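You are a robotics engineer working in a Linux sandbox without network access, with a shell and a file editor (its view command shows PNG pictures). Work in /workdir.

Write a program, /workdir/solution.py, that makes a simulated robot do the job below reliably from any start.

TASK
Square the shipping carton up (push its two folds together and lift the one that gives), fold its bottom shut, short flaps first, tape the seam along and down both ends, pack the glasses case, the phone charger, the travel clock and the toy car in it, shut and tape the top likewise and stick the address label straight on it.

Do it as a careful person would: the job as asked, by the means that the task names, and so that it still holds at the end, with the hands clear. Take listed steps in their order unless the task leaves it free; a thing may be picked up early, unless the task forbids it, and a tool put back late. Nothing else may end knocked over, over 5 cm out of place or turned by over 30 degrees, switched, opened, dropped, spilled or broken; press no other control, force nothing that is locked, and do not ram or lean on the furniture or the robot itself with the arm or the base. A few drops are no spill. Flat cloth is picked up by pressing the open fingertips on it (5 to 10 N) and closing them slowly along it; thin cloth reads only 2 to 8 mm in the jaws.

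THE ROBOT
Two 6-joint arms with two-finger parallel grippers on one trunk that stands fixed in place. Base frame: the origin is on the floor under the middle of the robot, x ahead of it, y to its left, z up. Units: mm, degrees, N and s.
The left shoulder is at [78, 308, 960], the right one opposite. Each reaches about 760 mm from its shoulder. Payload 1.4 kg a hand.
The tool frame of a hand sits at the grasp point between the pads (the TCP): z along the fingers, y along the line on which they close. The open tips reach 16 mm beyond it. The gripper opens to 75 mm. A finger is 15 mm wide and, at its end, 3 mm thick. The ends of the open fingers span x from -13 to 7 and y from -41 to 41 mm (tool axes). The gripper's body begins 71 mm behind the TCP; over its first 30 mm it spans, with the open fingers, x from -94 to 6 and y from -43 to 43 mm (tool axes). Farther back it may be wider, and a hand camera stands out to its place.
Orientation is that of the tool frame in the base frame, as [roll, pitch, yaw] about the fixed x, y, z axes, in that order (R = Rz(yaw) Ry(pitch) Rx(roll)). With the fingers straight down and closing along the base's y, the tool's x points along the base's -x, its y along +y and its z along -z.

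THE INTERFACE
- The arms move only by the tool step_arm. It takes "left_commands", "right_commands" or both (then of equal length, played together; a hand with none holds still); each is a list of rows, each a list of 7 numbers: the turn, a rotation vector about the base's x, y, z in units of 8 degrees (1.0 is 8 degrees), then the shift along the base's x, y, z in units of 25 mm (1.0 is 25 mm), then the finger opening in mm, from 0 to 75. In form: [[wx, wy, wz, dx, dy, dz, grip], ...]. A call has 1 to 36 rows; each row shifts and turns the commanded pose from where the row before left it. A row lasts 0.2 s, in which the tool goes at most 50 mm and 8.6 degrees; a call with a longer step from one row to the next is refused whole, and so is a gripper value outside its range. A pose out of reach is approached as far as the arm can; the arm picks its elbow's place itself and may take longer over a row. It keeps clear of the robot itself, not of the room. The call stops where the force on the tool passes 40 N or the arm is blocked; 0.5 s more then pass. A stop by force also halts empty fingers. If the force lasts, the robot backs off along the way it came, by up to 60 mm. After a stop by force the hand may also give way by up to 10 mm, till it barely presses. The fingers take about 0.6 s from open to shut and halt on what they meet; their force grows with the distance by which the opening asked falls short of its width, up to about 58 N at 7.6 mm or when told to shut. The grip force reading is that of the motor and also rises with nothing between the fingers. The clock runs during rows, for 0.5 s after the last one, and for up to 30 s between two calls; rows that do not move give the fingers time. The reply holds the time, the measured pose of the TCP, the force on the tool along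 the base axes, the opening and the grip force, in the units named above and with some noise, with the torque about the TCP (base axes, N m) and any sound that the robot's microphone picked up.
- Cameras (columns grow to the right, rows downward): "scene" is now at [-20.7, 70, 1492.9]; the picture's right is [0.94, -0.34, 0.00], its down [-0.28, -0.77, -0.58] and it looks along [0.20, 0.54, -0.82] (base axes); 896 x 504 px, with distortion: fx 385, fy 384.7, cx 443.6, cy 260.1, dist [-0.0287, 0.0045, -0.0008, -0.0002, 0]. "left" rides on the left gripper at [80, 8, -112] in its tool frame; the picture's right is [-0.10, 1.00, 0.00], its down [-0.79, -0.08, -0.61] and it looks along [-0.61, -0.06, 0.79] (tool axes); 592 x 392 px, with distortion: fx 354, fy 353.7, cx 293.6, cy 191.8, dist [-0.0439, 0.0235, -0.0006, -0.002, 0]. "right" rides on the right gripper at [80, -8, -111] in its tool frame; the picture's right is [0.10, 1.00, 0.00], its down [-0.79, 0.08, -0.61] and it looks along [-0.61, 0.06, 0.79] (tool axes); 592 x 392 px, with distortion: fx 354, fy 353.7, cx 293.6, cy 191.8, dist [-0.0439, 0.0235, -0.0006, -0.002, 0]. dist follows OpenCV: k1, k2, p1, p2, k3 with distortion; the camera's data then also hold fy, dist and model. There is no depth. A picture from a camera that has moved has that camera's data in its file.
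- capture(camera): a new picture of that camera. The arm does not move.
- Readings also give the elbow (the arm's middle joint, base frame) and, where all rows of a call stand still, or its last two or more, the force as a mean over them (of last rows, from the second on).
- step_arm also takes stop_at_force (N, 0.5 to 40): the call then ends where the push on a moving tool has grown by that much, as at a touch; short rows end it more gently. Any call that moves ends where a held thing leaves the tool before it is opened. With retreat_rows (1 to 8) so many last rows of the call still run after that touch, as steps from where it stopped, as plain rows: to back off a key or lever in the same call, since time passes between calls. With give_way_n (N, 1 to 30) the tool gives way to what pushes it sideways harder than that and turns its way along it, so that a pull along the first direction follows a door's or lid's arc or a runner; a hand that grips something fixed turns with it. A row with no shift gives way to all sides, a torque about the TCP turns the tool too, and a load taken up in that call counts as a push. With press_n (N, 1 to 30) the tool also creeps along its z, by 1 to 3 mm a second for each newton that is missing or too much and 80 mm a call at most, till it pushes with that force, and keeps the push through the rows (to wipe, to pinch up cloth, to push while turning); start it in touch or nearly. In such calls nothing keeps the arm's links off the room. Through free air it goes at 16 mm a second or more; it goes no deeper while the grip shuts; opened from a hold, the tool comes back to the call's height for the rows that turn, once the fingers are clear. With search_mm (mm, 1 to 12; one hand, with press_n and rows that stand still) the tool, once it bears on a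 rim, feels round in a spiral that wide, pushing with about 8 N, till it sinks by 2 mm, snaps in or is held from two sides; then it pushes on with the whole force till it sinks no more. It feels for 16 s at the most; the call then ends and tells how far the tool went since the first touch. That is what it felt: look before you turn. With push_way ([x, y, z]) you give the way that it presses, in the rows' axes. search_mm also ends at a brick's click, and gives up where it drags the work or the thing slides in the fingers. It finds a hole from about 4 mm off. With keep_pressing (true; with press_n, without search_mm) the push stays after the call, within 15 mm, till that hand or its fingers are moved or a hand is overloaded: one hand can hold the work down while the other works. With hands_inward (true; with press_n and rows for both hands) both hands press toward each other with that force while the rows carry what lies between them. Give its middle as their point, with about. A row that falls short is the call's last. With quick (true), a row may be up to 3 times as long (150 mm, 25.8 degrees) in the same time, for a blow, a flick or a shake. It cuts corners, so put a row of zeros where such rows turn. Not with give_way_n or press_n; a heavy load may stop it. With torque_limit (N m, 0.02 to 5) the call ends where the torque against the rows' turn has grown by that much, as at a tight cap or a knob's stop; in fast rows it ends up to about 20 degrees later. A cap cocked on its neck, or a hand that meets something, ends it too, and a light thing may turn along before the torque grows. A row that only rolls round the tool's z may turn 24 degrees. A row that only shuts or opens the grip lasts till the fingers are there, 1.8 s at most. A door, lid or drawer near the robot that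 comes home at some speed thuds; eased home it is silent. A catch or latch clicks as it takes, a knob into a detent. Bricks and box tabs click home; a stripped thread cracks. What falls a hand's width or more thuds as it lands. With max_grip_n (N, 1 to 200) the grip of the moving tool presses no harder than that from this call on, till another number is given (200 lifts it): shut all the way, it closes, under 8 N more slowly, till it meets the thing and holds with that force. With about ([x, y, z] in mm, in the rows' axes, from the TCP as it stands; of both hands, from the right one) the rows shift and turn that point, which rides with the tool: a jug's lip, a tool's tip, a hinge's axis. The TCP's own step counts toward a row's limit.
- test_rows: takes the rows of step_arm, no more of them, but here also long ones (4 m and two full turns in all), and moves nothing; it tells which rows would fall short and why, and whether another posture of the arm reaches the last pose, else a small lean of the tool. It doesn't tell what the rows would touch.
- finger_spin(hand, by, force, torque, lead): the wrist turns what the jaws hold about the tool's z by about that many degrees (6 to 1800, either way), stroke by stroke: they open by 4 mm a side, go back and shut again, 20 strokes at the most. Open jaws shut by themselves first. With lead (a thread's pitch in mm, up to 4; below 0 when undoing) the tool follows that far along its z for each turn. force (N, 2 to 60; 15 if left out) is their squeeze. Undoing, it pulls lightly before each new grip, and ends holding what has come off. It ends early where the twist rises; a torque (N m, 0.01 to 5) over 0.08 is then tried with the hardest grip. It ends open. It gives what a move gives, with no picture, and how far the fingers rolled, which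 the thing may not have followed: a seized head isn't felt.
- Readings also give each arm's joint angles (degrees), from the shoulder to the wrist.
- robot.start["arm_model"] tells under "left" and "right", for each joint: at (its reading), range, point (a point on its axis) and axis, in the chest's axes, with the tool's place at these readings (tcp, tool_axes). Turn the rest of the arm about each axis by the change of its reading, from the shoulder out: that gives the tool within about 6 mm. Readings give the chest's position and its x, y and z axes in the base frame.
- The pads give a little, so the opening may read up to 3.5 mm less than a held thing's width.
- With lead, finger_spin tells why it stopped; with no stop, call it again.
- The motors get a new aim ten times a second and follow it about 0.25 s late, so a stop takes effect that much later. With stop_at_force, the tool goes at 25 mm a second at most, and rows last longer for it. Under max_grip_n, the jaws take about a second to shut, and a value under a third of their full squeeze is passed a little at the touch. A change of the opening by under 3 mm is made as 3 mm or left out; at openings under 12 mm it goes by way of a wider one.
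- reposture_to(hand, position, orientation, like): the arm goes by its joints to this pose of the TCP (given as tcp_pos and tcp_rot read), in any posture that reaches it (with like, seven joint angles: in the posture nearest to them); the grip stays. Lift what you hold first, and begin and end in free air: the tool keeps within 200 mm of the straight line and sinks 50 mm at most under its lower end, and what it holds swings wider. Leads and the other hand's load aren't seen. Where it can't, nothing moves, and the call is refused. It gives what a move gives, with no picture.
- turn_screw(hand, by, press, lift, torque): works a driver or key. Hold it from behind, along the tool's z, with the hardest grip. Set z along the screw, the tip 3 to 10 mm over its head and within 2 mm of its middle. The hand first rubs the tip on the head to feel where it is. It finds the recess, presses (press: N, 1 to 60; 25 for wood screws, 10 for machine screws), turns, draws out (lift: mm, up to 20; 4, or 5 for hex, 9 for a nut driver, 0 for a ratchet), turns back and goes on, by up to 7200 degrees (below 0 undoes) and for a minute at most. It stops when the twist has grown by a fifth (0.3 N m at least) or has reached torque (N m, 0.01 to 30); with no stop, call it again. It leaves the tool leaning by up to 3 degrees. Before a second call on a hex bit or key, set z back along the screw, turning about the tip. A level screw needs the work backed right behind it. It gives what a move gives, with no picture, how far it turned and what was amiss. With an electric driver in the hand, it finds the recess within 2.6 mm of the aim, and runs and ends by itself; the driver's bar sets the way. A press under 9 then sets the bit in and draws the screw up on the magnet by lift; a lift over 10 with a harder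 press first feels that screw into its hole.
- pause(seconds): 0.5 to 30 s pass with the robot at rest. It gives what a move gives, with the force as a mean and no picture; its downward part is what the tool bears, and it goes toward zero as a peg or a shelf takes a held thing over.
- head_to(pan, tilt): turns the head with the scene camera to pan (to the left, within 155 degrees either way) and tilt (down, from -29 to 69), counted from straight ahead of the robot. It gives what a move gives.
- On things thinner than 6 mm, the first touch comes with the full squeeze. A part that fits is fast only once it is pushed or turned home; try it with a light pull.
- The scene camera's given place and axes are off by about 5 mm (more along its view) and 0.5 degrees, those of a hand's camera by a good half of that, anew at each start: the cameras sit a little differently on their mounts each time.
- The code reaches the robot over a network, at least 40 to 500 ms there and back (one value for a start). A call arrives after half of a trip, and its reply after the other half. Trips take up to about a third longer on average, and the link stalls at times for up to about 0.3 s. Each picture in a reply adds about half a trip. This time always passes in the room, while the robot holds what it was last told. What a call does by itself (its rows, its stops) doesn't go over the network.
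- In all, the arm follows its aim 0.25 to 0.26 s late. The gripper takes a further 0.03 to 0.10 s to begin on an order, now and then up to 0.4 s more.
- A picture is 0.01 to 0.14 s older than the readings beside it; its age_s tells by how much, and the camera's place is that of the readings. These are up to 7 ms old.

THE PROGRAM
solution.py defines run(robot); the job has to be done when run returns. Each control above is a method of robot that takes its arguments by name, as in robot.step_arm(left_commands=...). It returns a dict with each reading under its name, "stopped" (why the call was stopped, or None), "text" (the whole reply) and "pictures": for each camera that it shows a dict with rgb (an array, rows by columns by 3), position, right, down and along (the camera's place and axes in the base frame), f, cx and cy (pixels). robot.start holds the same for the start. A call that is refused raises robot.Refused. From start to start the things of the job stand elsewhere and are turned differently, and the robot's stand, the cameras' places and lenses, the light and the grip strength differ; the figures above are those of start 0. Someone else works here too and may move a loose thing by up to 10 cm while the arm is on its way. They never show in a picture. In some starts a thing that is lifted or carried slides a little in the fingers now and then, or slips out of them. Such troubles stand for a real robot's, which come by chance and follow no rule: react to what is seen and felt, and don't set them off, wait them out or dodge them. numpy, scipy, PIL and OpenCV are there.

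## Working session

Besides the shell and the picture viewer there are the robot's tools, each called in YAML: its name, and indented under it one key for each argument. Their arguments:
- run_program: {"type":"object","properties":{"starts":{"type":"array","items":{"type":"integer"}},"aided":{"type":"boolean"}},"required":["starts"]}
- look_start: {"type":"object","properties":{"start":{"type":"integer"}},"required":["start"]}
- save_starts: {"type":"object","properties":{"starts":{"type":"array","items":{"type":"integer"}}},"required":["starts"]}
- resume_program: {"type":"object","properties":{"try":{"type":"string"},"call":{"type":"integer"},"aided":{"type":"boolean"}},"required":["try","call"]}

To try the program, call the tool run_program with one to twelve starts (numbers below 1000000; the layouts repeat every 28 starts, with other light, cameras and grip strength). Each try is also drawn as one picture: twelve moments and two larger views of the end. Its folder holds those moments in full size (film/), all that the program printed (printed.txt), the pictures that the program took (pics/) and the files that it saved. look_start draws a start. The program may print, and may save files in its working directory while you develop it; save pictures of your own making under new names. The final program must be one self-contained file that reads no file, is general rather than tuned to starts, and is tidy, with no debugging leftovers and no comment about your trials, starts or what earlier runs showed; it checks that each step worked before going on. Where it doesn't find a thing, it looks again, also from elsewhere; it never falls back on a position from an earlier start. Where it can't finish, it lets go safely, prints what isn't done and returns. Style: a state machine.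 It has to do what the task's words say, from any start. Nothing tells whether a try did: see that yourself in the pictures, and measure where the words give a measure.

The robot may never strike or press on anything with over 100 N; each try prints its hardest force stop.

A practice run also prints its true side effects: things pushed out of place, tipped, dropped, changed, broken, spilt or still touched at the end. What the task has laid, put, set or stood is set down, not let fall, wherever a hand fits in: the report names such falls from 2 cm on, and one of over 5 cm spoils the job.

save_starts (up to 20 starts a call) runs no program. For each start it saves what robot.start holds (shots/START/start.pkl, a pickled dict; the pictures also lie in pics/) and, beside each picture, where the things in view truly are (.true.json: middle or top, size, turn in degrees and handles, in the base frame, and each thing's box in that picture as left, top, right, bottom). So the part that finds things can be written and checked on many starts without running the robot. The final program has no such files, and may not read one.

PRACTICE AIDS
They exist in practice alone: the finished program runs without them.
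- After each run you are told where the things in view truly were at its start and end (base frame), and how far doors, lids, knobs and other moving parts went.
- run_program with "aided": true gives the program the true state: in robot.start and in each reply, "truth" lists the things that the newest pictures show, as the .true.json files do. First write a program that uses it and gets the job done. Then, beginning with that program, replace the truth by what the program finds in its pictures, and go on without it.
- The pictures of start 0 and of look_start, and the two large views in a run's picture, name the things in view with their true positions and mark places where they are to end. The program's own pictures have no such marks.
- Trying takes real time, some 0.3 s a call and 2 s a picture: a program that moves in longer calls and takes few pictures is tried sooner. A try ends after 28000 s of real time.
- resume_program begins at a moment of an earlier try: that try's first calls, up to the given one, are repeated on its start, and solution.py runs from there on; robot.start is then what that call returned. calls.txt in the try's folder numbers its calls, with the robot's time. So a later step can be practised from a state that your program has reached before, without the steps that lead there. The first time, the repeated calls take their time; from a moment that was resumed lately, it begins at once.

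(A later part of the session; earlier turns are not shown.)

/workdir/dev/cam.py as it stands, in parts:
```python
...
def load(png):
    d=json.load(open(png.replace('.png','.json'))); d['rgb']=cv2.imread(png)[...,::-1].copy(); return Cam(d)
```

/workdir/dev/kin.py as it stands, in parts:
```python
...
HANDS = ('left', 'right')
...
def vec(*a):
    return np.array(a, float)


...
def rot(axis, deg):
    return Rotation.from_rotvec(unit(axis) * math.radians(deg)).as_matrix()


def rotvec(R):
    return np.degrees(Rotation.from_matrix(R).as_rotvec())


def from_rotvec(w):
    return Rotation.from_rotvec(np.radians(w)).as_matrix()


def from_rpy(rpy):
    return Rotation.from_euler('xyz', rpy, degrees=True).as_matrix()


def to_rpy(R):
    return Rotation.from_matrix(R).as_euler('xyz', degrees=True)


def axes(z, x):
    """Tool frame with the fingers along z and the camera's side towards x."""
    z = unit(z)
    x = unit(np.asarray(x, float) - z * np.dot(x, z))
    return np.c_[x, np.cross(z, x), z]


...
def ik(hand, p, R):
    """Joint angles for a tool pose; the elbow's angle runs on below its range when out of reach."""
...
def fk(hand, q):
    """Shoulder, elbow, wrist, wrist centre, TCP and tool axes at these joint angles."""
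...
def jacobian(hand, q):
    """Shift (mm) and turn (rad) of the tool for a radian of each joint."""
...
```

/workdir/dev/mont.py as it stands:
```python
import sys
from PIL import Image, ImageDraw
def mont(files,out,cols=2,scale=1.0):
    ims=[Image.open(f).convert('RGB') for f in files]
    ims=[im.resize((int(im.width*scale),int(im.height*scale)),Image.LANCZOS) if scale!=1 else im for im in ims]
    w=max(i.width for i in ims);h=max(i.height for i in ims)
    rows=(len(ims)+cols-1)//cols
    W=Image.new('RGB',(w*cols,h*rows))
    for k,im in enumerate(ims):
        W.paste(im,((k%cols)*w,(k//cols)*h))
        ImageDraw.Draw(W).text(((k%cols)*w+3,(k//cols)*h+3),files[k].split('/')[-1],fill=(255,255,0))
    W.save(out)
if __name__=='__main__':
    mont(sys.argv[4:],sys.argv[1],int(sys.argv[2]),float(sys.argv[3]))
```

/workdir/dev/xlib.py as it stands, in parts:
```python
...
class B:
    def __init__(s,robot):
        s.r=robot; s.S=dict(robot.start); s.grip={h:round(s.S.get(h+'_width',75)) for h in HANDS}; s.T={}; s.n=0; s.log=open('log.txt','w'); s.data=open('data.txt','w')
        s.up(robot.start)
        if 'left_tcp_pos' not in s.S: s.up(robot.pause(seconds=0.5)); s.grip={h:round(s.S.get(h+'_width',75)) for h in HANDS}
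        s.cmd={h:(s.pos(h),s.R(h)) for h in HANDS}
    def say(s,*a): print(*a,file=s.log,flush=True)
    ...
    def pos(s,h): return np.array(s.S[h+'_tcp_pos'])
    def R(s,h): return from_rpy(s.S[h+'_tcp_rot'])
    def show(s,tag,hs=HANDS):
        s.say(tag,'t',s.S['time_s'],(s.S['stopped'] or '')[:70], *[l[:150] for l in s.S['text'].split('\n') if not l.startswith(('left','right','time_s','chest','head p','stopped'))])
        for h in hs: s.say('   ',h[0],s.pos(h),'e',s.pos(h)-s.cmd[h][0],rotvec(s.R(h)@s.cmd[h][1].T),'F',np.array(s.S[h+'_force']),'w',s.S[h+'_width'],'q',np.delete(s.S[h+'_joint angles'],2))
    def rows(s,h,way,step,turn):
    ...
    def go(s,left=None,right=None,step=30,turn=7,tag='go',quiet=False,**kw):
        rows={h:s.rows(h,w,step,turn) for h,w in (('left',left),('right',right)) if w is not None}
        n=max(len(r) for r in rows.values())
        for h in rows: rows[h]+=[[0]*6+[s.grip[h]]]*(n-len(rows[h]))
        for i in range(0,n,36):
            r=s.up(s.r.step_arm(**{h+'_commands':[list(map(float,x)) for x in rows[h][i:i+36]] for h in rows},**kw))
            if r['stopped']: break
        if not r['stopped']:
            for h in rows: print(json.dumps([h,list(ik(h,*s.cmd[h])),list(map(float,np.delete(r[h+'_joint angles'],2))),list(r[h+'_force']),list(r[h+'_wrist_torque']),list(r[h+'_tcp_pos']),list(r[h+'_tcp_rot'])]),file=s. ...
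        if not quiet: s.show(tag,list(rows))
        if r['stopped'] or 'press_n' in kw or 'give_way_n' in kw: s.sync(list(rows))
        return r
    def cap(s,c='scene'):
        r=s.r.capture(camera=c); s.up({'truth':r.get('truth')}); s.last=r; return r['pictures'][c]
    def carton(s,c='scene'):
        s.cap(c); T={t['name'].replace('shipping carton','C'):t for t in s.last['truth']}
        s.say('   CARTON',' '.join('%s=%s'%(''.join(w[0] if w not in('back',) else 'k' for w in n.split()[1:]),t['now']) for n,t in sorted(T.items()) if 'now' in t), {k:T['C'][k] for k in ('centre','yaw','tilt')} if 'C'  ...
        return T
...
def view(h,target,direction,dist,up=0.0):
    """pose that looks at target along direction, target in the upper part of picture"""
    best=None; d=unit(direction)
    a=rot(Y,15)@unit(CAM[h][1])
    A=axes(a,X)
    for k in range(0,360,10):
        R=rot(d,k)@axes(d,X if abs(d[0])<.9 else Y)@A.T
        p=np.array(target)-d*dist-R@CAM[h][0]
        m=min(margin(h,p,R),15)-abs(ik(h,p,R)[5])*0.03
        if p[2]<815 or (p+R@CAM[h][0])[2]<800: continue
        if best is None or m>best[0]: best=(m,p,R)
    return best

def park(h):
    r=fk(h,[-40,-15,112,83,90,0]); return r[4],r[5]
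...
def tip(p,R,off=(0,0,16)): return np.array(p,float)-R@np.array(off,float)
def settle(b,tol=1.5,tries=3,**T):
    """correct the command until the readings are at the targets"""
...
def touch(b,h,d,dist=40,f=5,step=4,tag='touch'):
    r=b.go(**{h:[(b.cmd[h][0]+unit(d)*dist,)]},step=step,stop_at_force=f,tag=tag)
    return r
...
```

```bash
cd /workdir && cat runs/013_start27/log.txt | cut -c1-170; python3 - <<'E'
import sys,json; sys.path.insert(0,'dev')
from kin import *
np.set_printoptions(precision=2,suppress=True,linewidth=200)
for l in open('runs/013_start27/data.txt'):
    h,qc,q,F,T,p,r=json.loads(l); q=np.array(q); qc=np.array(qc)
    qm=ik(h,np.array(p),from_rpy(r))
    J=jacobian(h,q); tau=J[:3].T@np.array(F)/1000+J[3:].T@np.array(T)
    print(h[0],qm-qc,tau,tau/np.radians(qm-qc))
E
```

```text
in t 16.8 
    l [419.4 127.7 760.4] e [-2.4 14.  -1.4] [ 1.9  0.4 -0.2] F [-3.6  4.   1.2] w 0.0 q [23.5 50.5 83.6 46.8 91.4 25.3]
    r [ 455.5 -199.9  769.5] e [ -1.6 -13.8  -6.4] [-1.8  0.5 -0.2] F [-0.3 -3.   0.2] w 74.9 q [ 6.3 50.7 83.  45.  71.8  5.3]
in t 18.3 
    l [414.7 126.7 760.2] e [-7.6 28.  -1.6] [ 4.8  1.9 -0.5] F [-2.5  5.4  2.2] w 0.0 q [24.2 51.6 81.9 49.3 92.4 26. ]
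    r [ 457.6 -196.7  768.3] e [  1.  -25.6  -9.6] [-4.2  0.1 -0.8] F [ 0.5 -4.1  0.2] w 74.9 q [ 7.2 50.7 83.  44.3 73.1  6.2]
   CARTON kbf=0.0 ktf=0.0 kw=178.0 fbf=0.0 ftf=0.0 lbf=0.0 ltf=0.0 lw=2.0 rbf=-0.0 rtf=-0.0 rw=2.0 {'centre': [444.0, 25.0, 742.0], 'yaw': -87.0, 'tilt': 0}
in t 20.3 
    l [414.9 125.8 760.2] e [-8.  42.1 -1.6] [ 7.5  2.7 -0.4] F [1.8 7.5 4.5] w 0.0 q [24.5 51.5 82.1 49.1 92.9 26.5]
    r [ 460.1 -194.9  769.5] e [  4.1 -38.8 -10.4] [-6.4 -0.6 -1.3] F [ 1.4 -7.9 -0.2] w 74.9 q [ 7.5 50.7 82.6 44.2 73.3  6.4]
   CARTON kbf=0.0 ktf=0.0 kw=178.0 fbf=0.0 ftf=0.0 lbf=0.0 ltf=0.0 lw=2.0 rbf=-0.0 rtf=-0.0 rw=2.0 {'centre': [445.0, 25.0, 742.0], 'yaw': -86.0, 'tilt': 0}
in t 22.3 
    l [414.3 124.9 760.2] e [-9.1 56.2 -1.6] [10.4  3.  -0.1] F [2.7 9.8 5.9] w 0.0 q [24.8 51.1 82.7 48.5 93.3 27.1]
    r [ 467.  -191.9  772.1] e [ 11.5 -50.8  -9.8] [-8.8 -2.5 -1.5] F [ -0.8 -10.3   0.2] w 74.9 q [ 7.9 50.7 81.6 43.9 73.7  6.4]
   CARTON kbf=0.0 ktf=0.0 kw=178.0 fbf=0.0 ftf=0.0 lbf=0.0 ltf=0.0 lw=2.0 rbf=-0.0 rtf=-0.0 rw=2.0 {'centre': [447.0, 26.0, 743.0], 'yaw': -85.0, 'tilt': 1}
in t 24.2 
    l [414.  123.9 760. ] e [-9.9 70.1 -1.8] [13.2  3.5  0.4] F [ 0.2 12.2  6.3] w 0.0 q [24.9 51.1 82.7 48.5 93.4 27.6]
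    r [ 471.3 -190.   770.9] e [ 16.3 -63.8 -13. ] [-11.1  -3.8  -1.7] F [ -0.6 -14.1  -0.3] w 74.9 q [ 8.  52.  79.3 44.9 73.6  6.5]
   CARTON kbf=0.0 ktf=0.0 kw=178.0 fbf=0.0 ftf=0.0 lbf=0.0 ltf=0.0 lw=2.0 rbf=-0.0 rtf=-0.0 rw=2.0 {'centre': [448.0, 27.0, 743.0], 'yaw': -84.0, 'tilt': 1}
in t 26.2 
    l [413.6 123.4 759.7] e [-10.8  84.6  -2.1] [16.3  3.8  1.1] F [-0.3 14.3  8.5] w 0.0 q [25.1 51.1 82.8 48.5 93.6 28. ]
    r [ 475.  -187.9  767.9] e [ 20.5 -76.7 -18. ] [-13.5  -4.8  -1.8] F [ -0.2 -15.8   0.5] w 75.1 q [ 8.2 53.5 77.3 45.8 73.6  6.7]
   CARTON kbf=0.0 ktf=0.0 kw=178.0 fbf=0.0 ftf=0.0 lbf=0.0 ltf=0.0 lw=2.0 rbf=-0.0 rtf=-0.0 rw=2.0 {'centre': [449.0, 27.0, 742.0], 'yaw': -83.0, 'tilt': 0}
in t 28.1 
    l [413.6 122.3 759.7] e [-11.4  98.5  -2.1] [19.3  4.1  1.7] F [-1.6 19.3  7.8] w 0.0 q [25.2 51.1 82.7 48.4 93.7 28.2]
    r [ 477.3 -186.4  767.8] e [ 23.4 -90.2 -20.1] [-15.8  -5.1  -1.8] F [ -0.8 -19.1   2. ] w 75.1 q [ 8.3 54.9 74.9 47.7 73.6  6.8]
   CARTON kbf=0.0 ktf=0.0 kw=178.0 fbf=0.0 ftf=0.0 lbf=0.0 ltf=0.0 lw=2.0 rbf=-0.0 rtf=-0.0 rw=2.0 {'centre': [450.0, 28.0, 742.0], 'yaw': -83.0, 'tilt': 0}
in t 30.0 
    l [413.5 121.9 759.1] e [-12.  113.1  -2.7] [22.2  4.2  2.2] F [-1.4 22.  10.9] w 0.0 q [25.3 51.1 82.8 48.3 93.6 28.2]
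    r [ 479.  -184.7  767.5] e [  25.6 -103.5  -22.4] [-18.4  -5.3  -2.2] F [ -1.1 -21.3   1. ] w 75.1 q [ 8.5 55.5 73.6 48.5 73.8  7.2]
   CARTON kbf=0.0 ktf=0.0 kw=178.0 fbf=0.0 ftf=0.0 lbf=0.0 ltf=0.0 lw=2.0 rbf=-0.0 rtf=-0.0 rw=2.0 {'centre': [450.0, 28.0, 742.0], 'yaw': -83.0, 'tilt': 0}
l [-0.91 -0.45  1.33  0.22  1.59 -1.11] [-0.76  0.48  1.54  1.18  0.35 -0.24] [ 47.4  -59.93  66.67 312.3   12.49  12.49]
r [-1.14  0.52  0.31  0.18  1.72 -1.05] [-1.15  0.01  0.15  0.12  0.49 -0.14] [57.81  0.8  27.89 37.61 16.52  7.83]
l [-1.49 -0.24  1.32  2.63  3.55 -1.92] [-1.42  0.04  1.23  1.15  0.68 -0.3 ] [54.86 -9.98 53.41 25.16 10.96  9.  ]
r [-1.88  0.6   0.32  0.15  4.09 -1.3 ] [-1.69 -0.05 -0.    0.04  0.77 -0.16] [51.63 -4.56 -0.7  14.09 10.78  6.95]
l [-2.29  0.07  0.75  4.83  5.61 -2.7 ] [-2.93 -1.31 -0.14  0.66  1.26 -0.38] [   73.33 -1096.81   -10.37     7.87    12.84     8.09]
r [-2.84  0.18  0.59  0.25  6.34 -1.97] [-3.35  0.09 -0.01 -0.01  1.35 -0.28] [67.62 28.38 -1.05 -2.38 12.21  8.08]
l [-2.97 -0.14  0.96  6.55  7.86 -3.23] [-3.91 -1.77 -0.28  0.8   1.62 -0.48] [ 75.47 723.43 -16.76   6.98  11.82   8.51]
r [-3.56 -0.47  0.64 -0.19  8.95 -2.83] [-4.09  0.35  0.76  0.54  1.67 -0.44] [  65.84  -42.28   68.39 -159.91   10.69    8.94]
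l [-3.65 -0.28  0.99  8.51 10.11 -3.64] [-4.36 -1.36  0.76  1.51  1.91 -0.54] [ 68.42 272.93  43.84  10.16  10.8    8.51]
r [-4.48 -0.74  0.96 -0.59 11.37 -3.75] [-5.7   0.63  0.99  0.62  2.34 -0.64] [ 73.01 -49.08  59.01 -60.65  11.78   9.69]
l [-4.31 -0.65  1.33 10.37 12.55 -3.89] [-5.08 -1.92  0.87  1.93  2.23 -0.57] [ 67.52 168.27  37.79  10.64  10.18   8.37]
r [-5.33 -0.75  1.2  -0.82 13.91 -4.62] [-6.44  0.3   0.8   0.63  2.62 -0.75] [ 69.26 -23.11  38.03 -43.52  10.78   9.35]
l [-4.91 -1.03  1.45 12.51 14.93 -4.29] [-6.64 -0.97  2.24  2.72  2.91 -0.77] [77.5  53.95 88.53 12.46 11.16 10.29]
r [-6.27 -0.64  0.51  0.7  16.31 -5.72] [-7.75 -0.1   0.87  0.93  3.13 -0.91] [70.76  9.29 97.48 76.21 11.01  9.07]
l [-5.6  -1.63  2.01 14.36 17.23 -4.86] [-7.64 -1.91  2.1   3.13  3.33 -0.88] [78.1  67.05 59.83 12.47 11.07 10.35]
r [-7.15 -0.8   0.33  2.01 18.85 -6.61] [-8.58  0.5   1.35  1.12  3.55 -1.08] [ 68.77 -35.98 235.33  31.98  10.78   9.38]
```

```bash
cd /workdir
cat > solution.py <<'E'
import sys; sys.path.insert(0,'/workdir/dev')
from xlib import *
def run(robot):
    b=B(robot)
    C=vec(448,25,740); u=rot(Z,-88)@X; v=rot(Z,-88)@Y
    b.go(left=[park('left')],right=[(None,None,75)],quiet=True)
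    for h,P,d in (('right',C+u*255-v*90,-Z+0.2*v),('right',C+u*260-v*60,-Z*0.6-u*0.6+v*0.3),('right',C+u*60-v*110,-Z+0.3*v),('right',C+u*100-v*126,-Z*0.5+v)):
        m,p,R=view(h,P+Z*10,d,170)
        b.say(m,p)
        b.go(**{h:[(p,R)]}); b.cap(h)
    b.go(right=[(b.cmd['right'][0]+Z*100,),park('right')],quiet=True)
    for h,P,d in (('left',C-u*105-v*90,-Z+0.2*v),('left',C-u*60-v*126,-Z*.5+v)):
        m,p,R=view(h,P+Z*10,d,170)
        b.say(m,p)
        b.go(**{h:[(p+Z*100,R),(p,R)]}); b.cap(h)
E
```

```text
(no output)
```

run_program:
  starts: [27]

```text
start 27: the program crashed; ended at 4 s after 1 calls; force stops 0; side effects: none; picture: runs/014_start27/film.png
truly, at the start (base frame, mm): shipping carton middle [448.0, 25.0, 742.0], turned -88.0 degrees; glasses case middle [306.0, -433.0, 762.0], turned 170.0 degrees; shipping carton inside top [404.0, 24.0, 818.0], turned -88.0 degrees; phone charger middle [401.0, -361.0, 758.0], turned 164.0 degrees; travel clock middle [328.0, -342.0, 772.0], turned 173.0 degrees; toy car middle [252.0, -325.0, 763.0], turned 171.0 degrees; address label middle [514.0, -417.0, 815.0], turned -96.0 degrees; lost property tray middle [316.0, -388.0, 747.0], turned 168.0 degrees; shipping carton left bottom flap middle [362.0, 58.0, 748.0], turned to 0.0 degrees (shut 90.0, open 0.0); shipping carton front bottom flap middle [359.0, 22.0, 742.0], turned to 0.0 degrees (shut 90.0, open 0.0); shipping carton back bottom flap middle [364.0, -127.0, 751.0], turned to 0.0 degrees (shut 90.0, open 0.0); shipping carton right bottom flap middle [369.0, -162.0, 744.0], turned to -0.0 degrees (shut 90.0, open 0.0); shipping carton left wall middle [447.0, 60.0, 748.0], turned to 2.0 degrees (shut 90.0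, open 0.0); shipping carton right wall middle [453.0, -160.0, 744.0], turned to 2.0 degrees (shut 90.0, open 0.0); label feeder middle [540.0, -420.0, 777.0], turned -96.0 degrees; shipping carton back wall middle [452.0, -125.0, 751.0], turned to 178.0 degrees (shut 90.0, open 0.0)
truly, at the end (base frame, mm): shipping carton middle [448.0, 25.0, 742.0], turned -88.0 degrees; glasses case middle [306.0, -433.0, 762.0], turned 170.0 degrees; shipping carton inside top [404.0, 24.0, 818.0], turned -88.0 degrees; phone charger middle [401.0, -361.0, 758.0], turned 164.0 degrees; travel clock middle [328.0, -342.0, 772.0], turned 173.0 degrees; toy car middle [252.0, -325.0, 763.0], turned 171.0 degrees; address label middle [514.0, -417.0, 815.0], turned -96.0 degrees; lost property tray middle [316.0, -388.0, 747.0], turned 168.0 degrees; shipping carton right bottom flap middle [369.0, -162.0, 744.0], turned to -0.0 degrees (shut 90.0, open 0.0); shipping carton back bottom flap middle [364.0, -127.0, 751.0], turned to 0.0 degrees (shut 90.0, open 0.0); shipping carton right wall middle [453.0, -160.0, 744.0], turned to 2.0 degrees (shut 90.0, open 0.0); label feeder middle [540.0, -420.0, 777.0], turned -96.0 degrees; shipping carton back wall middle [452.0, -125.0, 751.0], turned to 178.0 degrees (shut 90.0, open 0.0); shipping carton right top flap middle [538.0, -157.0, 744.0], turned to -0.0 degrees (shut 90.0, open 0.0); shipping carton back top flap middle [541.0, -122.0, 751.0], turned to 0.0 degrees (shut 90.0, open 0.0); shipping carton front bottom flap middle [359.0, 22.0, 742.0], turned to 0.0 degrees (shut 90.0, open 0.0)
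truly, parts that move: shipping carton left bottom flap turns from 90 (shut) to 0 (open) degrees: 0 at the start, 0 to 0 on the way, 0 at the end; shipping carton front bottom flap turns from 90 (shut) to 0 (open) degrees: 0 at the start, 0 to 0 on the way, 0 at the end; shipping carton back bottom flap turns from 90 (shut) to 0 (open) degrees: 0 at the start, 0 to 0 on the way, 0 at the end; shipping carton right bottom flap turns from 90 (shut) to 0 (open) degrees: -0 at the start, -0 to -0 on the way, -0 at the end; shipping carton left wall turns from 90 (shut) to 0 (open) degrees: 2 at the start, 2 to 2 on the way, 2 at the end; shipping carton right wall turns from 90 (shut) to 0 (open) degrees: 2 at the start, 2 to 2 on the way, 2 at the end; shipping carton back wall turns from 90 (shut) to 0 (open) degrees: 178 at the start, 178 to 178 on the way, 178 at the end; shipping carton right top flap turns from 90 (shut) to 0 (open) degrees: -0 at the start, -0 to -0 on the way, -0 at the end
Traceback (most recent call last):
  File "solution.py", line 8, in run
    m,p,R=view(h,P+Z*10,d,170)
    ^^^^^
TypeError: cannot unpack non-iterable NoneType object
```

```bash
cd /workdir && cat > dev/mock.py <<'E'
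# dry run of solution.py on a robot that simply follows its rows
import sys,pickle,runpy,os
sys.path.insert(0,'/workdir/dev')
from kin import *
class Mock:
    class Refused(Exception): pass
    def __init__(s,n):
        s.start=pickle.load(open(f'/workdir/shots/{n}/start.pkl','rb')); s.S=dict(s.start); s.S.setdefault('truth',[]); s.S['text']=''; s.S['stopped']=None
    def step_arm(s,**k):
        for h in HANDS:
            rows=k.get(h+'_commands')
            if rows is None: continue
            assert 1<=len(rows)<=36
            p,R=np.array(s.S[h+'_tcp_pos']),from_rpy(s.S[h+'_tcp_rot'])
            for r in rows:
                assert len(r)==7 and 0<=r[6]<=75
                if not k.get('quick'): assert np.linalg.norm(r[3:6])*25<=50 and np.linalg.norm(r[:3])*8<=8.6,r
                p=p+np.array(r[3:6])*25; R=from_rotvec(np.array(r[:3])*8)@R
            s.S[h+'_tcp_pos']=list(p); s.S[h+'_tcp_rot']=list(to_rpy(R)); s.S[h+'_width']=r[6]; s.S[h+'_joint angles']=list(np.insert(ik(h,p,R),2,0))
        return dict(s.S)
    def reposture_to(s,hand,position,orientation,like=None):
        s.S[hand+'_tcp_pos']=position; s.S[hand+'_tcp_rot']=orientation; return dict(s.S)
    def __getattr__(s,n): return lambda **k: dict(s.S)
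os.makedirs('/tmp/mock',exist_ok=True); os.chdir('/tmp/mock')
runpy.run_path('/workdir/solution.py')['run'](Mock(sys.argv[1] if len(sys.argv)>1 else 27))
if os.path.exists('log.txt'): print(''.join(l for l in open('log.txt') if '!!' in l)[:3000])
print('mock ok')
E
sed -i 's/P+Z\*10,d,170/P+Z*10,d,215/' solution.py && sed -i 's/if p\[2\]<815 or/if p[2]<790 or/' dev/xlib.py && python3 dev/mock.py && cat /tmp/mock/log.txt | cut -c1-150
```

```text
  !! margin left [361.2 106.  933.4] -3.4 [ 38.   44.6  58.2  91.4 101.4   0.4]

mock ok
14.962901806806347 [ 379.3 -222.3  835.7]
go t 0.0  
    r [ 379.3 -222.3  835.7] e [ 0. -0.  0.] [-0. -0.  0.] F [-1.2  0.7  0.7] w 75.0 q [17.7 39.7 88.  64.  97.5 -1.2]
14.916978198696839 [ 394.9 -311.1  795.8]
go t 0.0  
    r [ 394.9 -311.1  795.8] e [ 0. -0. -0.] [ 0. -0. -0.] F [-1.2  0.7  0.7] w 75.0 q [-23.6  62.4  80.   71.4  41.1  -2.8]
14.560114006260907 [321.2  -9.  829.7]
go t 0.0  
    r [321.2  -9.  829.7] e [-0. -0.  0.] [ 0.  0. -0.] F [-1.2  0.7  0.7] w 75.0 q [ 59.8  53.8  68.4  70.3 114.7 -14.7]
14.204985912013775 [254.8 -51.6 792.7]
go t 0.0  
    r [254.8 -51.6 792.7] e [-0. -0.  0.] [ 0.  0. -0.] F [-1.2  0.7  0.7] w 75.0 q [ 77.7  50.  103.9  47.8 151.6  26.5]
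14.987220709228984 [361.2 106.  833.4]
  !! margin left [361.2 106.  933.4] -3.4 [ 38.   44.6  58.2  91.4 101.4   0.4]
go t 0.0  
    l [361.2 106.  833.4] e [-0. -0. -0.] [ 0. -0. -0.] F [-0.6  0.9  0.3] w 75.0 q [ 38.   48.8  73.8  71.6 101.4   0.4]
13.988108897267539 [252.4  48.5 792.8]
go t 0.0  
    l [252.4  48.5 792.8] e [-0. -0. -0.] [-0. -0.  0.] F [-0.6  0.9  0.3] w 75.0 q [ 77.2  52.7  98.1  56.3 149.8  33.7]
```

```bash
cd /workdir && sed -i "s/('right',C+u\*260-v\*60,-Z\*0.6-u\*0.6+v\*0.3),//" solution.py && python3 dev/mock.py
```

```text
  !! margin left [361.2 106.  933.4] -3.4 [ 38.   44.6  58.2  91.4 101.4   0.4]

mock ok
```

run_program:
  starts: [27]

```text
start 27: the program ran to its end; ended at 23 s after 12 calls; force stops 0; side effects: none; picture: runs/015_start27/film.png
truly, at the start (base frame, mm): shipping carton middle [448.0, 25.0, 742.0], turned -88.0 degrees; glasses case middle [306.0, -433.0, 762.0], turned 170.0 degrees; shipping carton inside top [404.0, 24.0, 818.0], turned -88.0 degrees; phone charger middle [401.0, -361.0, 758.0], turned 164.0 degrees; travel clock middle [328.0, -342.0, 772.0], turned 173.0 degrees; toy car middle [252.0, -325.0, 763.0], turned 171.0 degrees; address label middle [514.0, -417.0, 815.0], turned -96.0 degrees; lost property tray middle [316.0, -388.0, 747.0], turned 168.0 degrees; shipping carton left bottom flap middle [362.0, 58.0, 748.0], turned to 0.0 degrees (shut 90.0, open 0.0); shipping carton front bottom flap middle [359.0, 22.0, 742.0], turned to 0.0 degrees (shut 90.0, open 0.0); shipping carton back bottom flap middle [364.0, -127.0, 751.0], turned to 0.0 degrees (shut 90.0, open 0.0); shipping carton right bottom flap middle [369.0, -162.0, 744.0], turned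 to -0.0 degrees (shut 90.0, open 0.0); shipping carton left wall middle [447.0, 60.0, 748.0], turned to 2.0 degrees (shut 90.0, open 0.0); shipping carton right wall middle [453.0, -160.0, 744.0], turned to 2.0 degrees (shut 90.0, open 0.0); label feeder middle [540.0, -420.0, 777.0], turned -96.0 degrees; shipping carton back wall middle [452.0, -125.0, 751.0], turned to 178.0 degrees (shut 90.0, open 0.0)
truly, at the end (base frame, mm): shipping carton middle [448.0, 25.0, 742.0], turned -88.0 degrees; glasses case middle [306.0, -433.0, 762.0], turned 170.0 degrees; phone charger middle [401.0, -361.0, 758.0], turned 164.0 degrees; travel clock middle [328.0, -342.0, 772.0], turned 173.0 degrees; toy car middle [252.0, -325.0, 763.0], turned 171.0 degrees; address label middle [514.0, -417.0, 815.0], turned -96.0 degrees; shipping carton left bottom flap middle [362.0, 58.0, 748.0], turned to 0.0 degrees (shut 90.0, open 0.0); shipping carton front bottom flap middle [359.0, 22.0, 742.0], turned to 0.0 degrees (shut 90.0, open 0.0); lost property tray middle [316.0, -388.0, 747.0], turned 168.0 degrees; shipping carton left wall middle [447.0, 60.0, 748.0], turned to 2.0 degrees (shut 90.0, open 0.0); shipping carton back bottom flap middle [364.0, -127.0, 751.0], turned to 0.0 degrees (shut 90.0, open 0.0); shipping carton right bottom flap middle [369.0, -162.0, 744.0], turned to -0.0 degrees (shut 90.0, open 0.0); shipping carton back wall middle [452.0, -125.0, 751.0], turned to 178.0 degrees (shut 90.0, open 0.0); shipping carton left top flap middle [532.0, 63.0, 748.0], turned to 0.0 degrees (shut 90.0, open 0.0); shipping carton front top flap middle [537.0, 28.0, 742.0], turned to 0.0 degrees (shut 90.0, open 0.0); shipping carton right wall middle [453.0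, -160.0, 744.0], turned to 2.0 degrees (shut 90.0, open 0.0)
truly, parts that move: shipping carton left bottom flap turns from 90 (shut) to 0 (open) degrees: 0 at the start, 0 to 0 on the way, 0 at the end; shipping carton front bottom flap turns from 90 (shut) to 0 (open) degrees: 0 at the start, 0 to 0 on the way, 0 at the end; shipping carton back bottom flap turns from 90 (shut) to 0 (open) degrees: 0 at the start, 0 to 0 on the way, 0 at the end; shipping carton right bottom flap turns from 90 (shut) to 0 (open) degrees: -0 at the start, -0 to -0 on the way, -0 at the end; shipping carton left wall turns from 90 (shut) to 0 (open) degrees: 2 at the start, 2 to 2 on the way, 2 at the end; shipping carton right wall turns from 90 (shut) to 0 (open) degrees: 2 at the start, 2 to 2 on the way, 2 at the end; shipping carton back wall turns from 90 (shut) to 0 (open) degrees: 178 at the start, 178 to 178 on the way, 178 at the end; shipping carton right top flap turns from 90 (shut) to 0 (open) degrees: -0 at the start, -0 to -0 on the way, -0 at the end
```

```bash
cd /workdir && python3 - <<'E'
import glob,cv2,numpy as np
fs=sorted(f for f in glob.glob('runs/015_start27/pics/*.png') if not f.split('/')[-1].startswith('000'))
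ims=[cv2.resize(cv2.imread(f)[:260,60:540],None,fx=1.35,fy=1.35,interpolation=cv2.INTER_CUBIC) for f in fs]
ims=[np.clip(255*(i/255.)**0.8,0,255).astype(np.uint8) for i in ims]+[ims[0]*0]
cv2.imwrite('/tmp/a.png',np.vstack([np.hstack(ims[i:i+2]) for i in (0,2,4)]))
E
```

```text
(no output)
```

View /tmp/a.png

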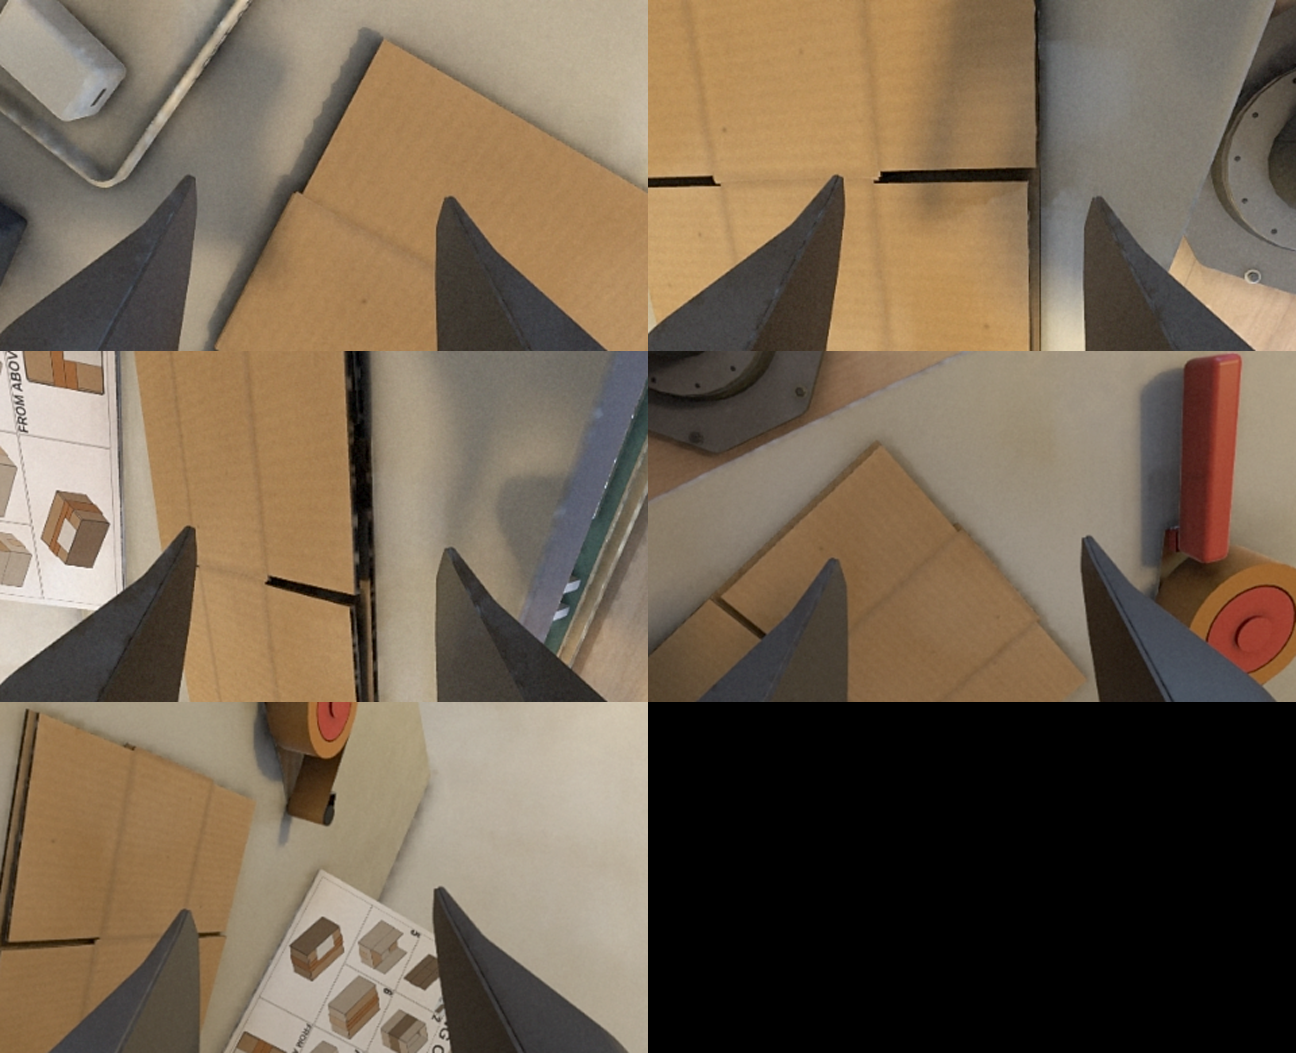

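```bash
cd /workdir && cat >> dev/xlib.py <<'E'
KJ=vec(80,80,80,10,10,10)
def loaded(h,p,R,F,at=(0,0,0),M=(0,0,0)):
    """command that keeps the tool at (p,R) while it exerts F at the tool point `at`"""
    q=ik(h,np.array(p,float),R); J=jacobian(h,q); F=np.array(F,float)
    tau=J[:3].T@F/1000+J[3:].T@(np.cross(R@np.array(at,float),F)/1000+np.array(M,float))
    r=fk(h,q+np.degrees(tau/KJ)); return r[4],r[5]
E
cat > solution.py <<'E'
import sys; sys.path.insert(0,'/workdir/dev')
from xlib import *
def run(robot):
    b=B(robot)
    C=vec(448,25,740); u=rot(Z,-88)@X; v=rot(Z,-88)@Y
    RL,RR=axes(-Z,u),axes(-Z,-u)
    o=(7,0,16)
    pl=C-u*120; pr=C+u*270
    b.go(left=[(tip(pl+Z*150,RL,o),RL,45),(tip(pl+Z*25,RL,o),RL)],right=[(tip(pr+Z*150,RR,o),RR,45),(tip(pr+Z*25,RR,o),RR)],quiet=True)
    settle(b,left=(tip(pl+Z*25,RL,o),RL),right=(tip(pr+Z*25,RR,o),RR))
    z={}
    for h in HANDS:
        touch(b,h,-Z,50); z[h]=b.pos(h)[2]
        b.go(**{h:[(b.cmd[h][0]+Z*6,)]},tag='up')
    b.cap('left');b.cap('right');b.cap()
    PL,PR=b.pos('left')+u*12+Z*1,b.pos('right')-u*12+Z*3
    for F in (3,6,10,15,20,25,30,34):
        b.go(left=[loaded('left',PL,RL,u*F,o)],right=[loaded('right',PR,RR,-u*F+Z*0.5,o)],step=5,turn=2,tag='F%d'%F)
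        b.say(b.pos('left')-PL,rotvec(b.R('left')@RL.T),b.pos('right')-PR,rotvec(b.R('right')@RR.T))
        T=b.carton()
        if max(t['now'] for n,t in T.items() if n in('C left wall','C right wall'))>6: break
    b.cap('left');b.cap('right')
E
python3 dev/mock.py 2>&1 | tail -5;  cat /tmp/mock/log.txt | cut -c1-150 | head
```

```text
    ~~~~~~~~~~~~~~~~~~~~~~~~~~~~~~~~~~~~~~~~~~~~~^^^^^^^^^^^^^^^^^^^^^^^^^^^^^^^^^^^^^^^^^^^^^^
  File "/workdir/solution.py", line 21, in run
    if max(t['now'] for n,t in T.items() if n in('C left wall','C right wall'))>6: break
       ~~~^^^^^^^^^^^^^^^^^^^^^^^^^^^^^^^^^^^^^^^^^^^^^^^^^^^^^^^^^^^^^^^^^^^^^
ValueError: max() iterable argument is empty
  settled left 0 [-0.  0.  0.] [-0.  0. -0.] off [0. 0. 0.] [0. 0. 0.] F [-0.6  0.9  0.3] w 45.0
  settled right 0 [-0.  0.  0.] [ 0. -0.  0.] off [0. 0. 0.] [0. 0. 0.] F [-1.2  0.7  0.7] w 45.0
touch t 0.0  
    l [443.6 151.9 731. ] e [-0.  0.  0.] [-0.  0. -0.] F [-0.6  0.9  0.3] w 45.0 q [ 15.2  46.3 100.2  33.5  90.  107.2]
up t 0.0  
    l [443.6 151.9 737. ] e [-0.  0.  0.] [-0.  0. -0.] F [-0.6  0.9  0.3] w 45.0 q [ 15.2  45.4 100.2  34.5  90.  107.2]
touch t 0.0  
    r [ 457.7 -251.8  731. ] e [-0.  0.  0.] [ 0. -0.  0.] F [-1.2  0.7  0.7] w 45.0 q [ 0.6 46.8 99.2 34.  90.  88.6]
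up t 0.0  
    r [ 457.7 -251.8  737. ] e [-0.  0.  0.] [ 0. -0.  0.] F [-1.2  0.7  0.7] w 45.0 q [ 0.6 45.9 99.1 35.  90.  88.6]
```

```bash
cd /workdir && sed -i "s/if max(t\['now'\] for n,t in T.items() if n in('C left wall','C right wall'))>6/if max([0]+[t['now'] for n,t in T.items() if n in('C left wall','C right wall')])>6/" solution.py && python3 dev/mock.py 2>&1 | tail -5
```

```text
mock ok
```

run_program:
  starts: [27]
  aided: true

```text
start 27: the program ran to its end; ended at 40 s after 29 calls; force stops 0; side effects: lp carton back is still touched; lp carton left is still touched; picture: runs/016_start27/film.png
truly, at the start (base frame, mm): shipping carton middle [448.0, 25.0, 742.0], turned -88.0 degrees; glasses case middle [306.0, -433.0, 762.0], turned 170.0 degrees; shipping carton inside top [404.0, 24.0, 818.0], turned -88.0 degrees; phone charger middle [401.0, -361.0, 758.0], turned 164.0 degrees; travel clock middle [328.0, -342.0, 772.0], turned 173.0 degrees; toy car middle [252.0, -325.0, 763.0], turned 171.0 degrees; address label middle [514.0, -417.0, 815.0], turned -96.0 degrees; lost property tray middle [316.0, -388.0, 747.0], turned 168.0 degrees; shipping carton left bottom flap middle [362.0, 58.0, 748.0], turned to 0.0 degrees (shut 90.0, open 0.0); shipping carton front bottom flap middle [359.0, 22.0, 742.0], turned to 0.0 degrees (shut 90.0, open 0.0); shipping carton back bottom flap middle [364.0, -127.0, 751.0], turned to 0.0 degrees (shut 90.0, open 0.0); shipping carton right bottom flap middle [369.0, -162.0, 744.0], turned to -0.0 degrees (shut 90.0, open 0.0); shipping carton left wall middle [447.0, 60.0, 748.0], turned to 2.0 degrees (shut 90.0, open 0.0); shipping carton right wall middle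 [453.0, -160.0, 744.0], turned to 2.0 degrees (shut 90.0, open 0.0); label feeder middle [540.0, -420.0, 777.0], turned -96.0 degrees; shipping carton back wall middle [452.0, -125.0, 751.0], turned to 178.0 degrees (shut 90.0, open 0.0)
truly, at the end (base frame, mm): shipping carton middle [444.0, 32.0, 743.0], turned -87.0 degrees; glasses case middle [306.0, -433.0, 762.0], turned 170.0 degrees; shipping carton inside top [399.0, 29.0, 819.0], turned -87.0 degrees; phone charger middle [401.0, -361.0, 758.0], turned 164.0 degrees; travel clock middle [328.0, -342.0, 772.0], turned 173.0 degrees; toy car middle [252.0, -325.0, 763.0], turned 171.0 degrees; address label middle [514.0, -417.0, 815.0], turned -96.0 degrees; shipping carton left wall middle [442.0, 67.0, 749.0], turned to 2.0 degrees (shut 90.0, open 0.0); shipping carton left bottom flap middle [357.0, 62.0, 749.0], turned to 0.0 degrees (shut 90.0, open 0.0); shipping carton back wall middle [453.0, -118.0, 752.0], turned to 178.0 degrees (shut 90.0, open 0.0); shipping carton left top flap middle [527.0, 72.0, 750.0], turned to -0.2 degrees (shut 90.0, open 0.0); shipping carton back bottom flap middle [364.0, -123.0, 752.0], turned to 0.0 degrees (shut 90.0, open 0.0); shipping carton front bottom flap middle [355.0, 27.0, 742.0], turned to 0.1 degrees (shut 90.0, open 0.0); shipping carton back top flap middle [541.0, -113.0, 752.0], turned to 0.0 degrees (shut 90.0, open 0.0); shipping carton front top flap middle [533.0, 37.0, 743.0], turned to 0.6 degrees (shut 90.0, open 0.0); red tape gun middle [549.0, 262.0, 769.0], turned -29.0 degrees
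truly, parts that move: shipping carton left bottom flap turns from 90 (shut) to 0 (open) degrees: 0 at the start, 0 to 0 on the way, 0 at the end; shipping carton front bottom flap turns from 90 (shut) to 0 (open) degrees: 0 at the start, 0 to 0.1 on the way, 0.1 at the end; shipping carton back bottom flap turns from 90 (shut) to 0 (open) degrees: 0 at the start, 0 to 0 on the way, 0 at the end; shipping carton right bottom flap turns from 90 (shut) to 0 (open) degrees: -0 at the start, -0 to -0 on the way, -0 at the end; shipping carton left wall turns from 90 (shut) to 0 (open) degrees: 2 at the start, 2 to 2 on the way, 2 at the end; shipping carton right wall turns from 90 (shut) to 0 (open) degrees: 2 at the start, 2 to 2 on the way, 2 at the end; shipping carton back wall turns from 90 (shut) to 0 (open) degrees: 178 at the start, 178 to 178 on the way, 178 at the end; shipping carton right top flap turns from 90 (shut) to 0 (open) degrees: -0 at the start, -0 to -0 on the way, -0 at the end
```

```bash
cd /workdir && cat runs/016_start27/log.txt | cut -c1-190 | grep -v CARTON; python3 dev/mont.py /tmp/a.png 2 1.0 $(ls runs/016_start27/pics/*_left.png | tail -1) $(ls runs/016_start27/pics/*_right.png | tail -1)
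```

```text
  settled left 2 [-0.6 -0.4  0.7] [ 0.1 -0.2 -0.3] off [-2.5  0.9 -4.4] [0.1 0.6 0.4] F [-0.1  0.7  0.8] w 45.0
  settled right 2 [-1.   0.1 -1.6] [ 0.1  0.1 -0.1] off [-3.6  0.5 -4.8] [-0.4  0.7  0.2] F [-0.5  0.3  0.9] w 45.0
touch t 10.0 stopped in row 10 (left hand): the force on the tool changed by as muc
    l [443.8 151.5 757.1] e [ 2.8 -1.3 30.5] [-0.1 -0.9 -0.5] F [-1.   0.   1.7] w 45.0 q [ 15.3  42.4  99.9  37.4  90.1 107.2]
up t 11.0 
    l [443.3 151.4 757.5] e [-0.5 -0.1 -5.6] [ 0.1  0.1 -0.1] F [0.4 0.4 0.8] w 45.0 q [ 15.4  42.4  99.9  37.6  90.1 107.2]
touch t 13.8 stopped in row 10 (right hand): the force on the tool changed by as mu
    r [ 460.5 -251.6  758.1] e [ 6.4 -0.3 31.9] [ 0.6 -1.3 -0.3] F [-0.5  0.1  1.7] w 45.0 q [ 0.5 43.1 98.5 37.8 89.8 88.6]
up t 14.8 
    r [ 460.1 -252.2  758.4] e [-0.4 -0.6 -5.7] [-0.   0.2 -0.1] F [ 0.1 -0.2 -0.8] w 45.0 q [ 0.5 43.  98.5 38.1 89.8 88.6]
F3 t 17.8 
    l [442.4 136.7 758.8] e [-4.7 13.5 -4.5] [2.2 1.1 0.1] F [-2.1  3.6  2.3] w 45.0 q [ 16.9  43.   98.7  38.1  88.8 108.1]
    r [ 459.4 -239.   760.1] e [  0.1 -14.3  -5.3] [-2.2 -0.1 -1.1] F [-0.6 -3.2 -0.7] w 45.0 q [ 1.9 43.1 98.1 38.7 88.9 90.2]
[-1.6 -2.6  0.5] [-1.2  0.2 -0.7] [-0.3  1.2 -1.3] [ 1.1 -0.2 -0.2]
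F6 t 19.8 
    l [442.4 135.6 759.3] e [-7.3 28.5 -9.7] [5.4 2.  1. ] F [0.2 5.2 1.9] w 45.0 q [ 16.9  43.   98.6  38.2  88.6 108.2]
    r [ 460.9 -237.7  761. ] e [  3.3 -27.9  -7.6] [-5.3 -0.3 -2.5] F [-0.2 -4.2 -0.8] w 45.0 q [ 2.1 43.  98.  38.7 88.9 90.8]
[-1.6 -3.7  1. ] [-1.4  0.3 -0.8] [ 1.2  2.5 -0.4] [ 1.1 -0.3 -0.7]
F10 t 21.9 
    l [442.  133.7 759.4] e [-10.1  47.8 -18.2] [9.8 2.9 1.9] F [-1.7  9.2  2.5] w 45.0 q [ 17.1  43.   98.5  38.2  88.4 107.8]
    r [ 465.6 -235.5  762.1] e [ 10.8 -45.2 -11.5] [-9.1 -1.4 -4.4] F [ 2.4 -8.  -1. ] w 45.0 q [ 2.4 43.  97.7 38.1 88.7 91.8]
[-2.  -5.6  1.1] [-1.6  0.2 -1.3] [5.9 4.7 0.7] [ 1.4 -1.2 -1.4]
F15 t 24.3 
    l [442.  132.1 759.7] e [-11.7  72.2 -30.2] [15.3  3.9  3.7] F [-2.7 13.8  1.6] w 45.0 q [ 17.3  43.   98.5  38.   88.2 107.7]
    r [ 465.7 -233.8  762.3] e [ 15.2 -67.1 -18.7] [-14.2  -1.8  -5.7] F [  1.3 -13.4  -0.8] w 45.0 q [ 2.5 43.  97.8 37.9 88.4 91.8]
[-2.  -7.2  1.4] [-1.8  0.1 -1.5] [6.  6.4 0.9] [ 1.6 -1.2 -1.2]
F20 t 26.6 
    l [442.2 130.3 760.2] e [-11.2  95.6 -43.8] [20.8  4.8  5.8] F [-2.9 18.2  1.1] w 45.0 q [ 17.4  43.   98.5  37.9  88.1 107.8]
    r [ 465.1 -231.7  762.4] e [ 19.8 -87.8 -27.3] [-19.1  -2.2  -7.1] F [  2.4 -17.6  -0.3] w 45.0 q [ 2.6 43.  97.8 38.  88.2 91.8]
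[-1.8 -9.   1.9] [-2.  -0.  -1.6] [5.4 8.5 1. ] [ 1.9 -1.1 -1.1]
F25 t 28.9 
    l [442.6 128.8 760.7] e [ -8.6 118.2 -58.7] [26.2  5.5  8.2] F [-3.3 22.5  1.9] w 45.0 q [ 17.5  42.9  98.5  37.7  87.9 107.9]
    r [ 465.  -230.3  762.5] e [  25.6 -108.2  -37. ] [-24.   -2.9  -8.4] F [  2.6 -22.9  -0.8] w 45.0 q [ 2.8 43.  97.8 38.  87.9 91.8]
[ -1.4 -10.5   2.4] [-2.3 -0.1 -1.7] [5.3 9.9 1.1] [ 2.1 -1.  -1. ]
F30 t 31.6 stopped in row 6 (right hand): the arm was blocked (hand on something  stops so far: 1
    l [437.7 134.9 757.9] e [ -9.4 147.1 -78.3] [35.4  5.9 10.2] F [-1.5  2.2 -0.1] w 45.0 q [ 18.2  43.   98.4  39.2  91.1 107.7]
    r [ 466.8 -239.6  759.3] e [  34.1 -138.1  -51.1] [-33.6  -4.7  -9.6] F [-0.2 -0.5 -1. ] w 45.0 q [ 3.3 43.1 97.6 37.9 92.4 91.9]
[-6.3 -4.4 -0.4] [ 1.2  0.3 -2.6] [ 7.1  0.6 -2.1] [-2.3 -1.6 -0.7]
F34 t 38.8 stopped in row 31 (right hand): the arm was blocked (hand on something stops so far: 2
    l [432.2 140.3 758.3] e [-10.3 169.7 -92.1] [40.4  7.1 12.5] F [-0.8  1.6 -1.9] w 45.0 q [ 17.7  42.4  99.3  39.9  91.1 107.3]
    r [ 459.3 -234.4  760.3] e [  32.4 -148.5  -59.5] [-36.   -3.9 -10.3] F [-0.3 -0.1 -0.5] w 45.0 q [ 3.3 42.9 98.1 39.  90.5 92. ]
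[-11.8   1.    0. ] [ 1.6  1.2 -2.4] [-0.4  5.8 -1.1] [-0.5 -0.1 -0.7]
```

View /tmp/a.png

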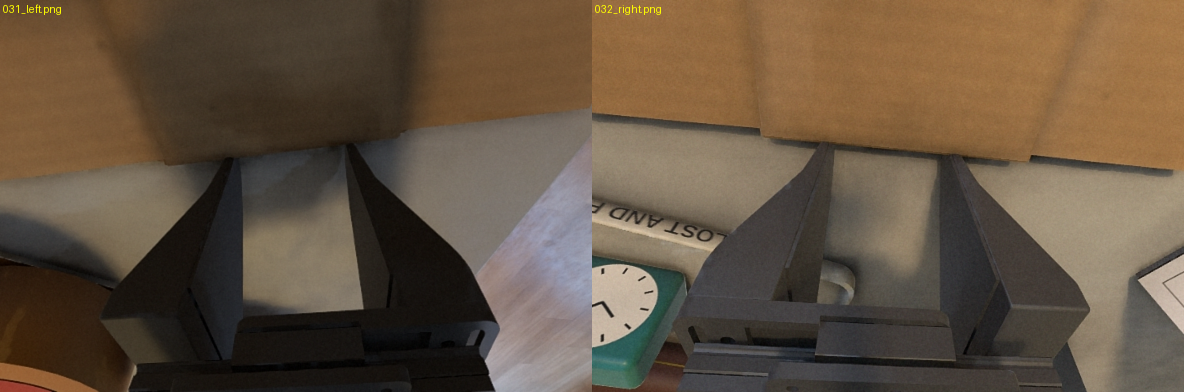

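```bash
cd /workdir
cat > solution.py <<'E'
import sys; sys.path.insert(0,'/workdir/dev')
from xlib import *
def run(robot):
    b=B(robot); rng=np.random.default_rng(int(b.pos('left')[0]))
    for k in range(9):
        q0={}
        for h in HANDS:
            while 1:
                q=vec(rng.uniform(-20,15),rng.uniform(15,55),rng.uniform(50,110),rng.uniform(-30,70),rng.uniform(60,120),rng.uniform(-80,80))
                r=fk(h,q)
                if 900<r[4][2]<1050 and r[4][0]<560 and r[4][0]>330 and abs(r[4][1])>150 and r[5][2,2]<-0.5: break
            q0[h]=q
        for i in range(7):
            a=[0,5,5,2,2,1,0.5][i]
            for h in HANDS: q0[h]=q0[h]+rng.uniform(-a,a,6)
            b.go(quiet=True,**{h:[fk(h,q0[h])[4:]] for h in HANDS})
E
python3 dev/mock.py 2>&1 | tail -5
```

```text
mock ok
```

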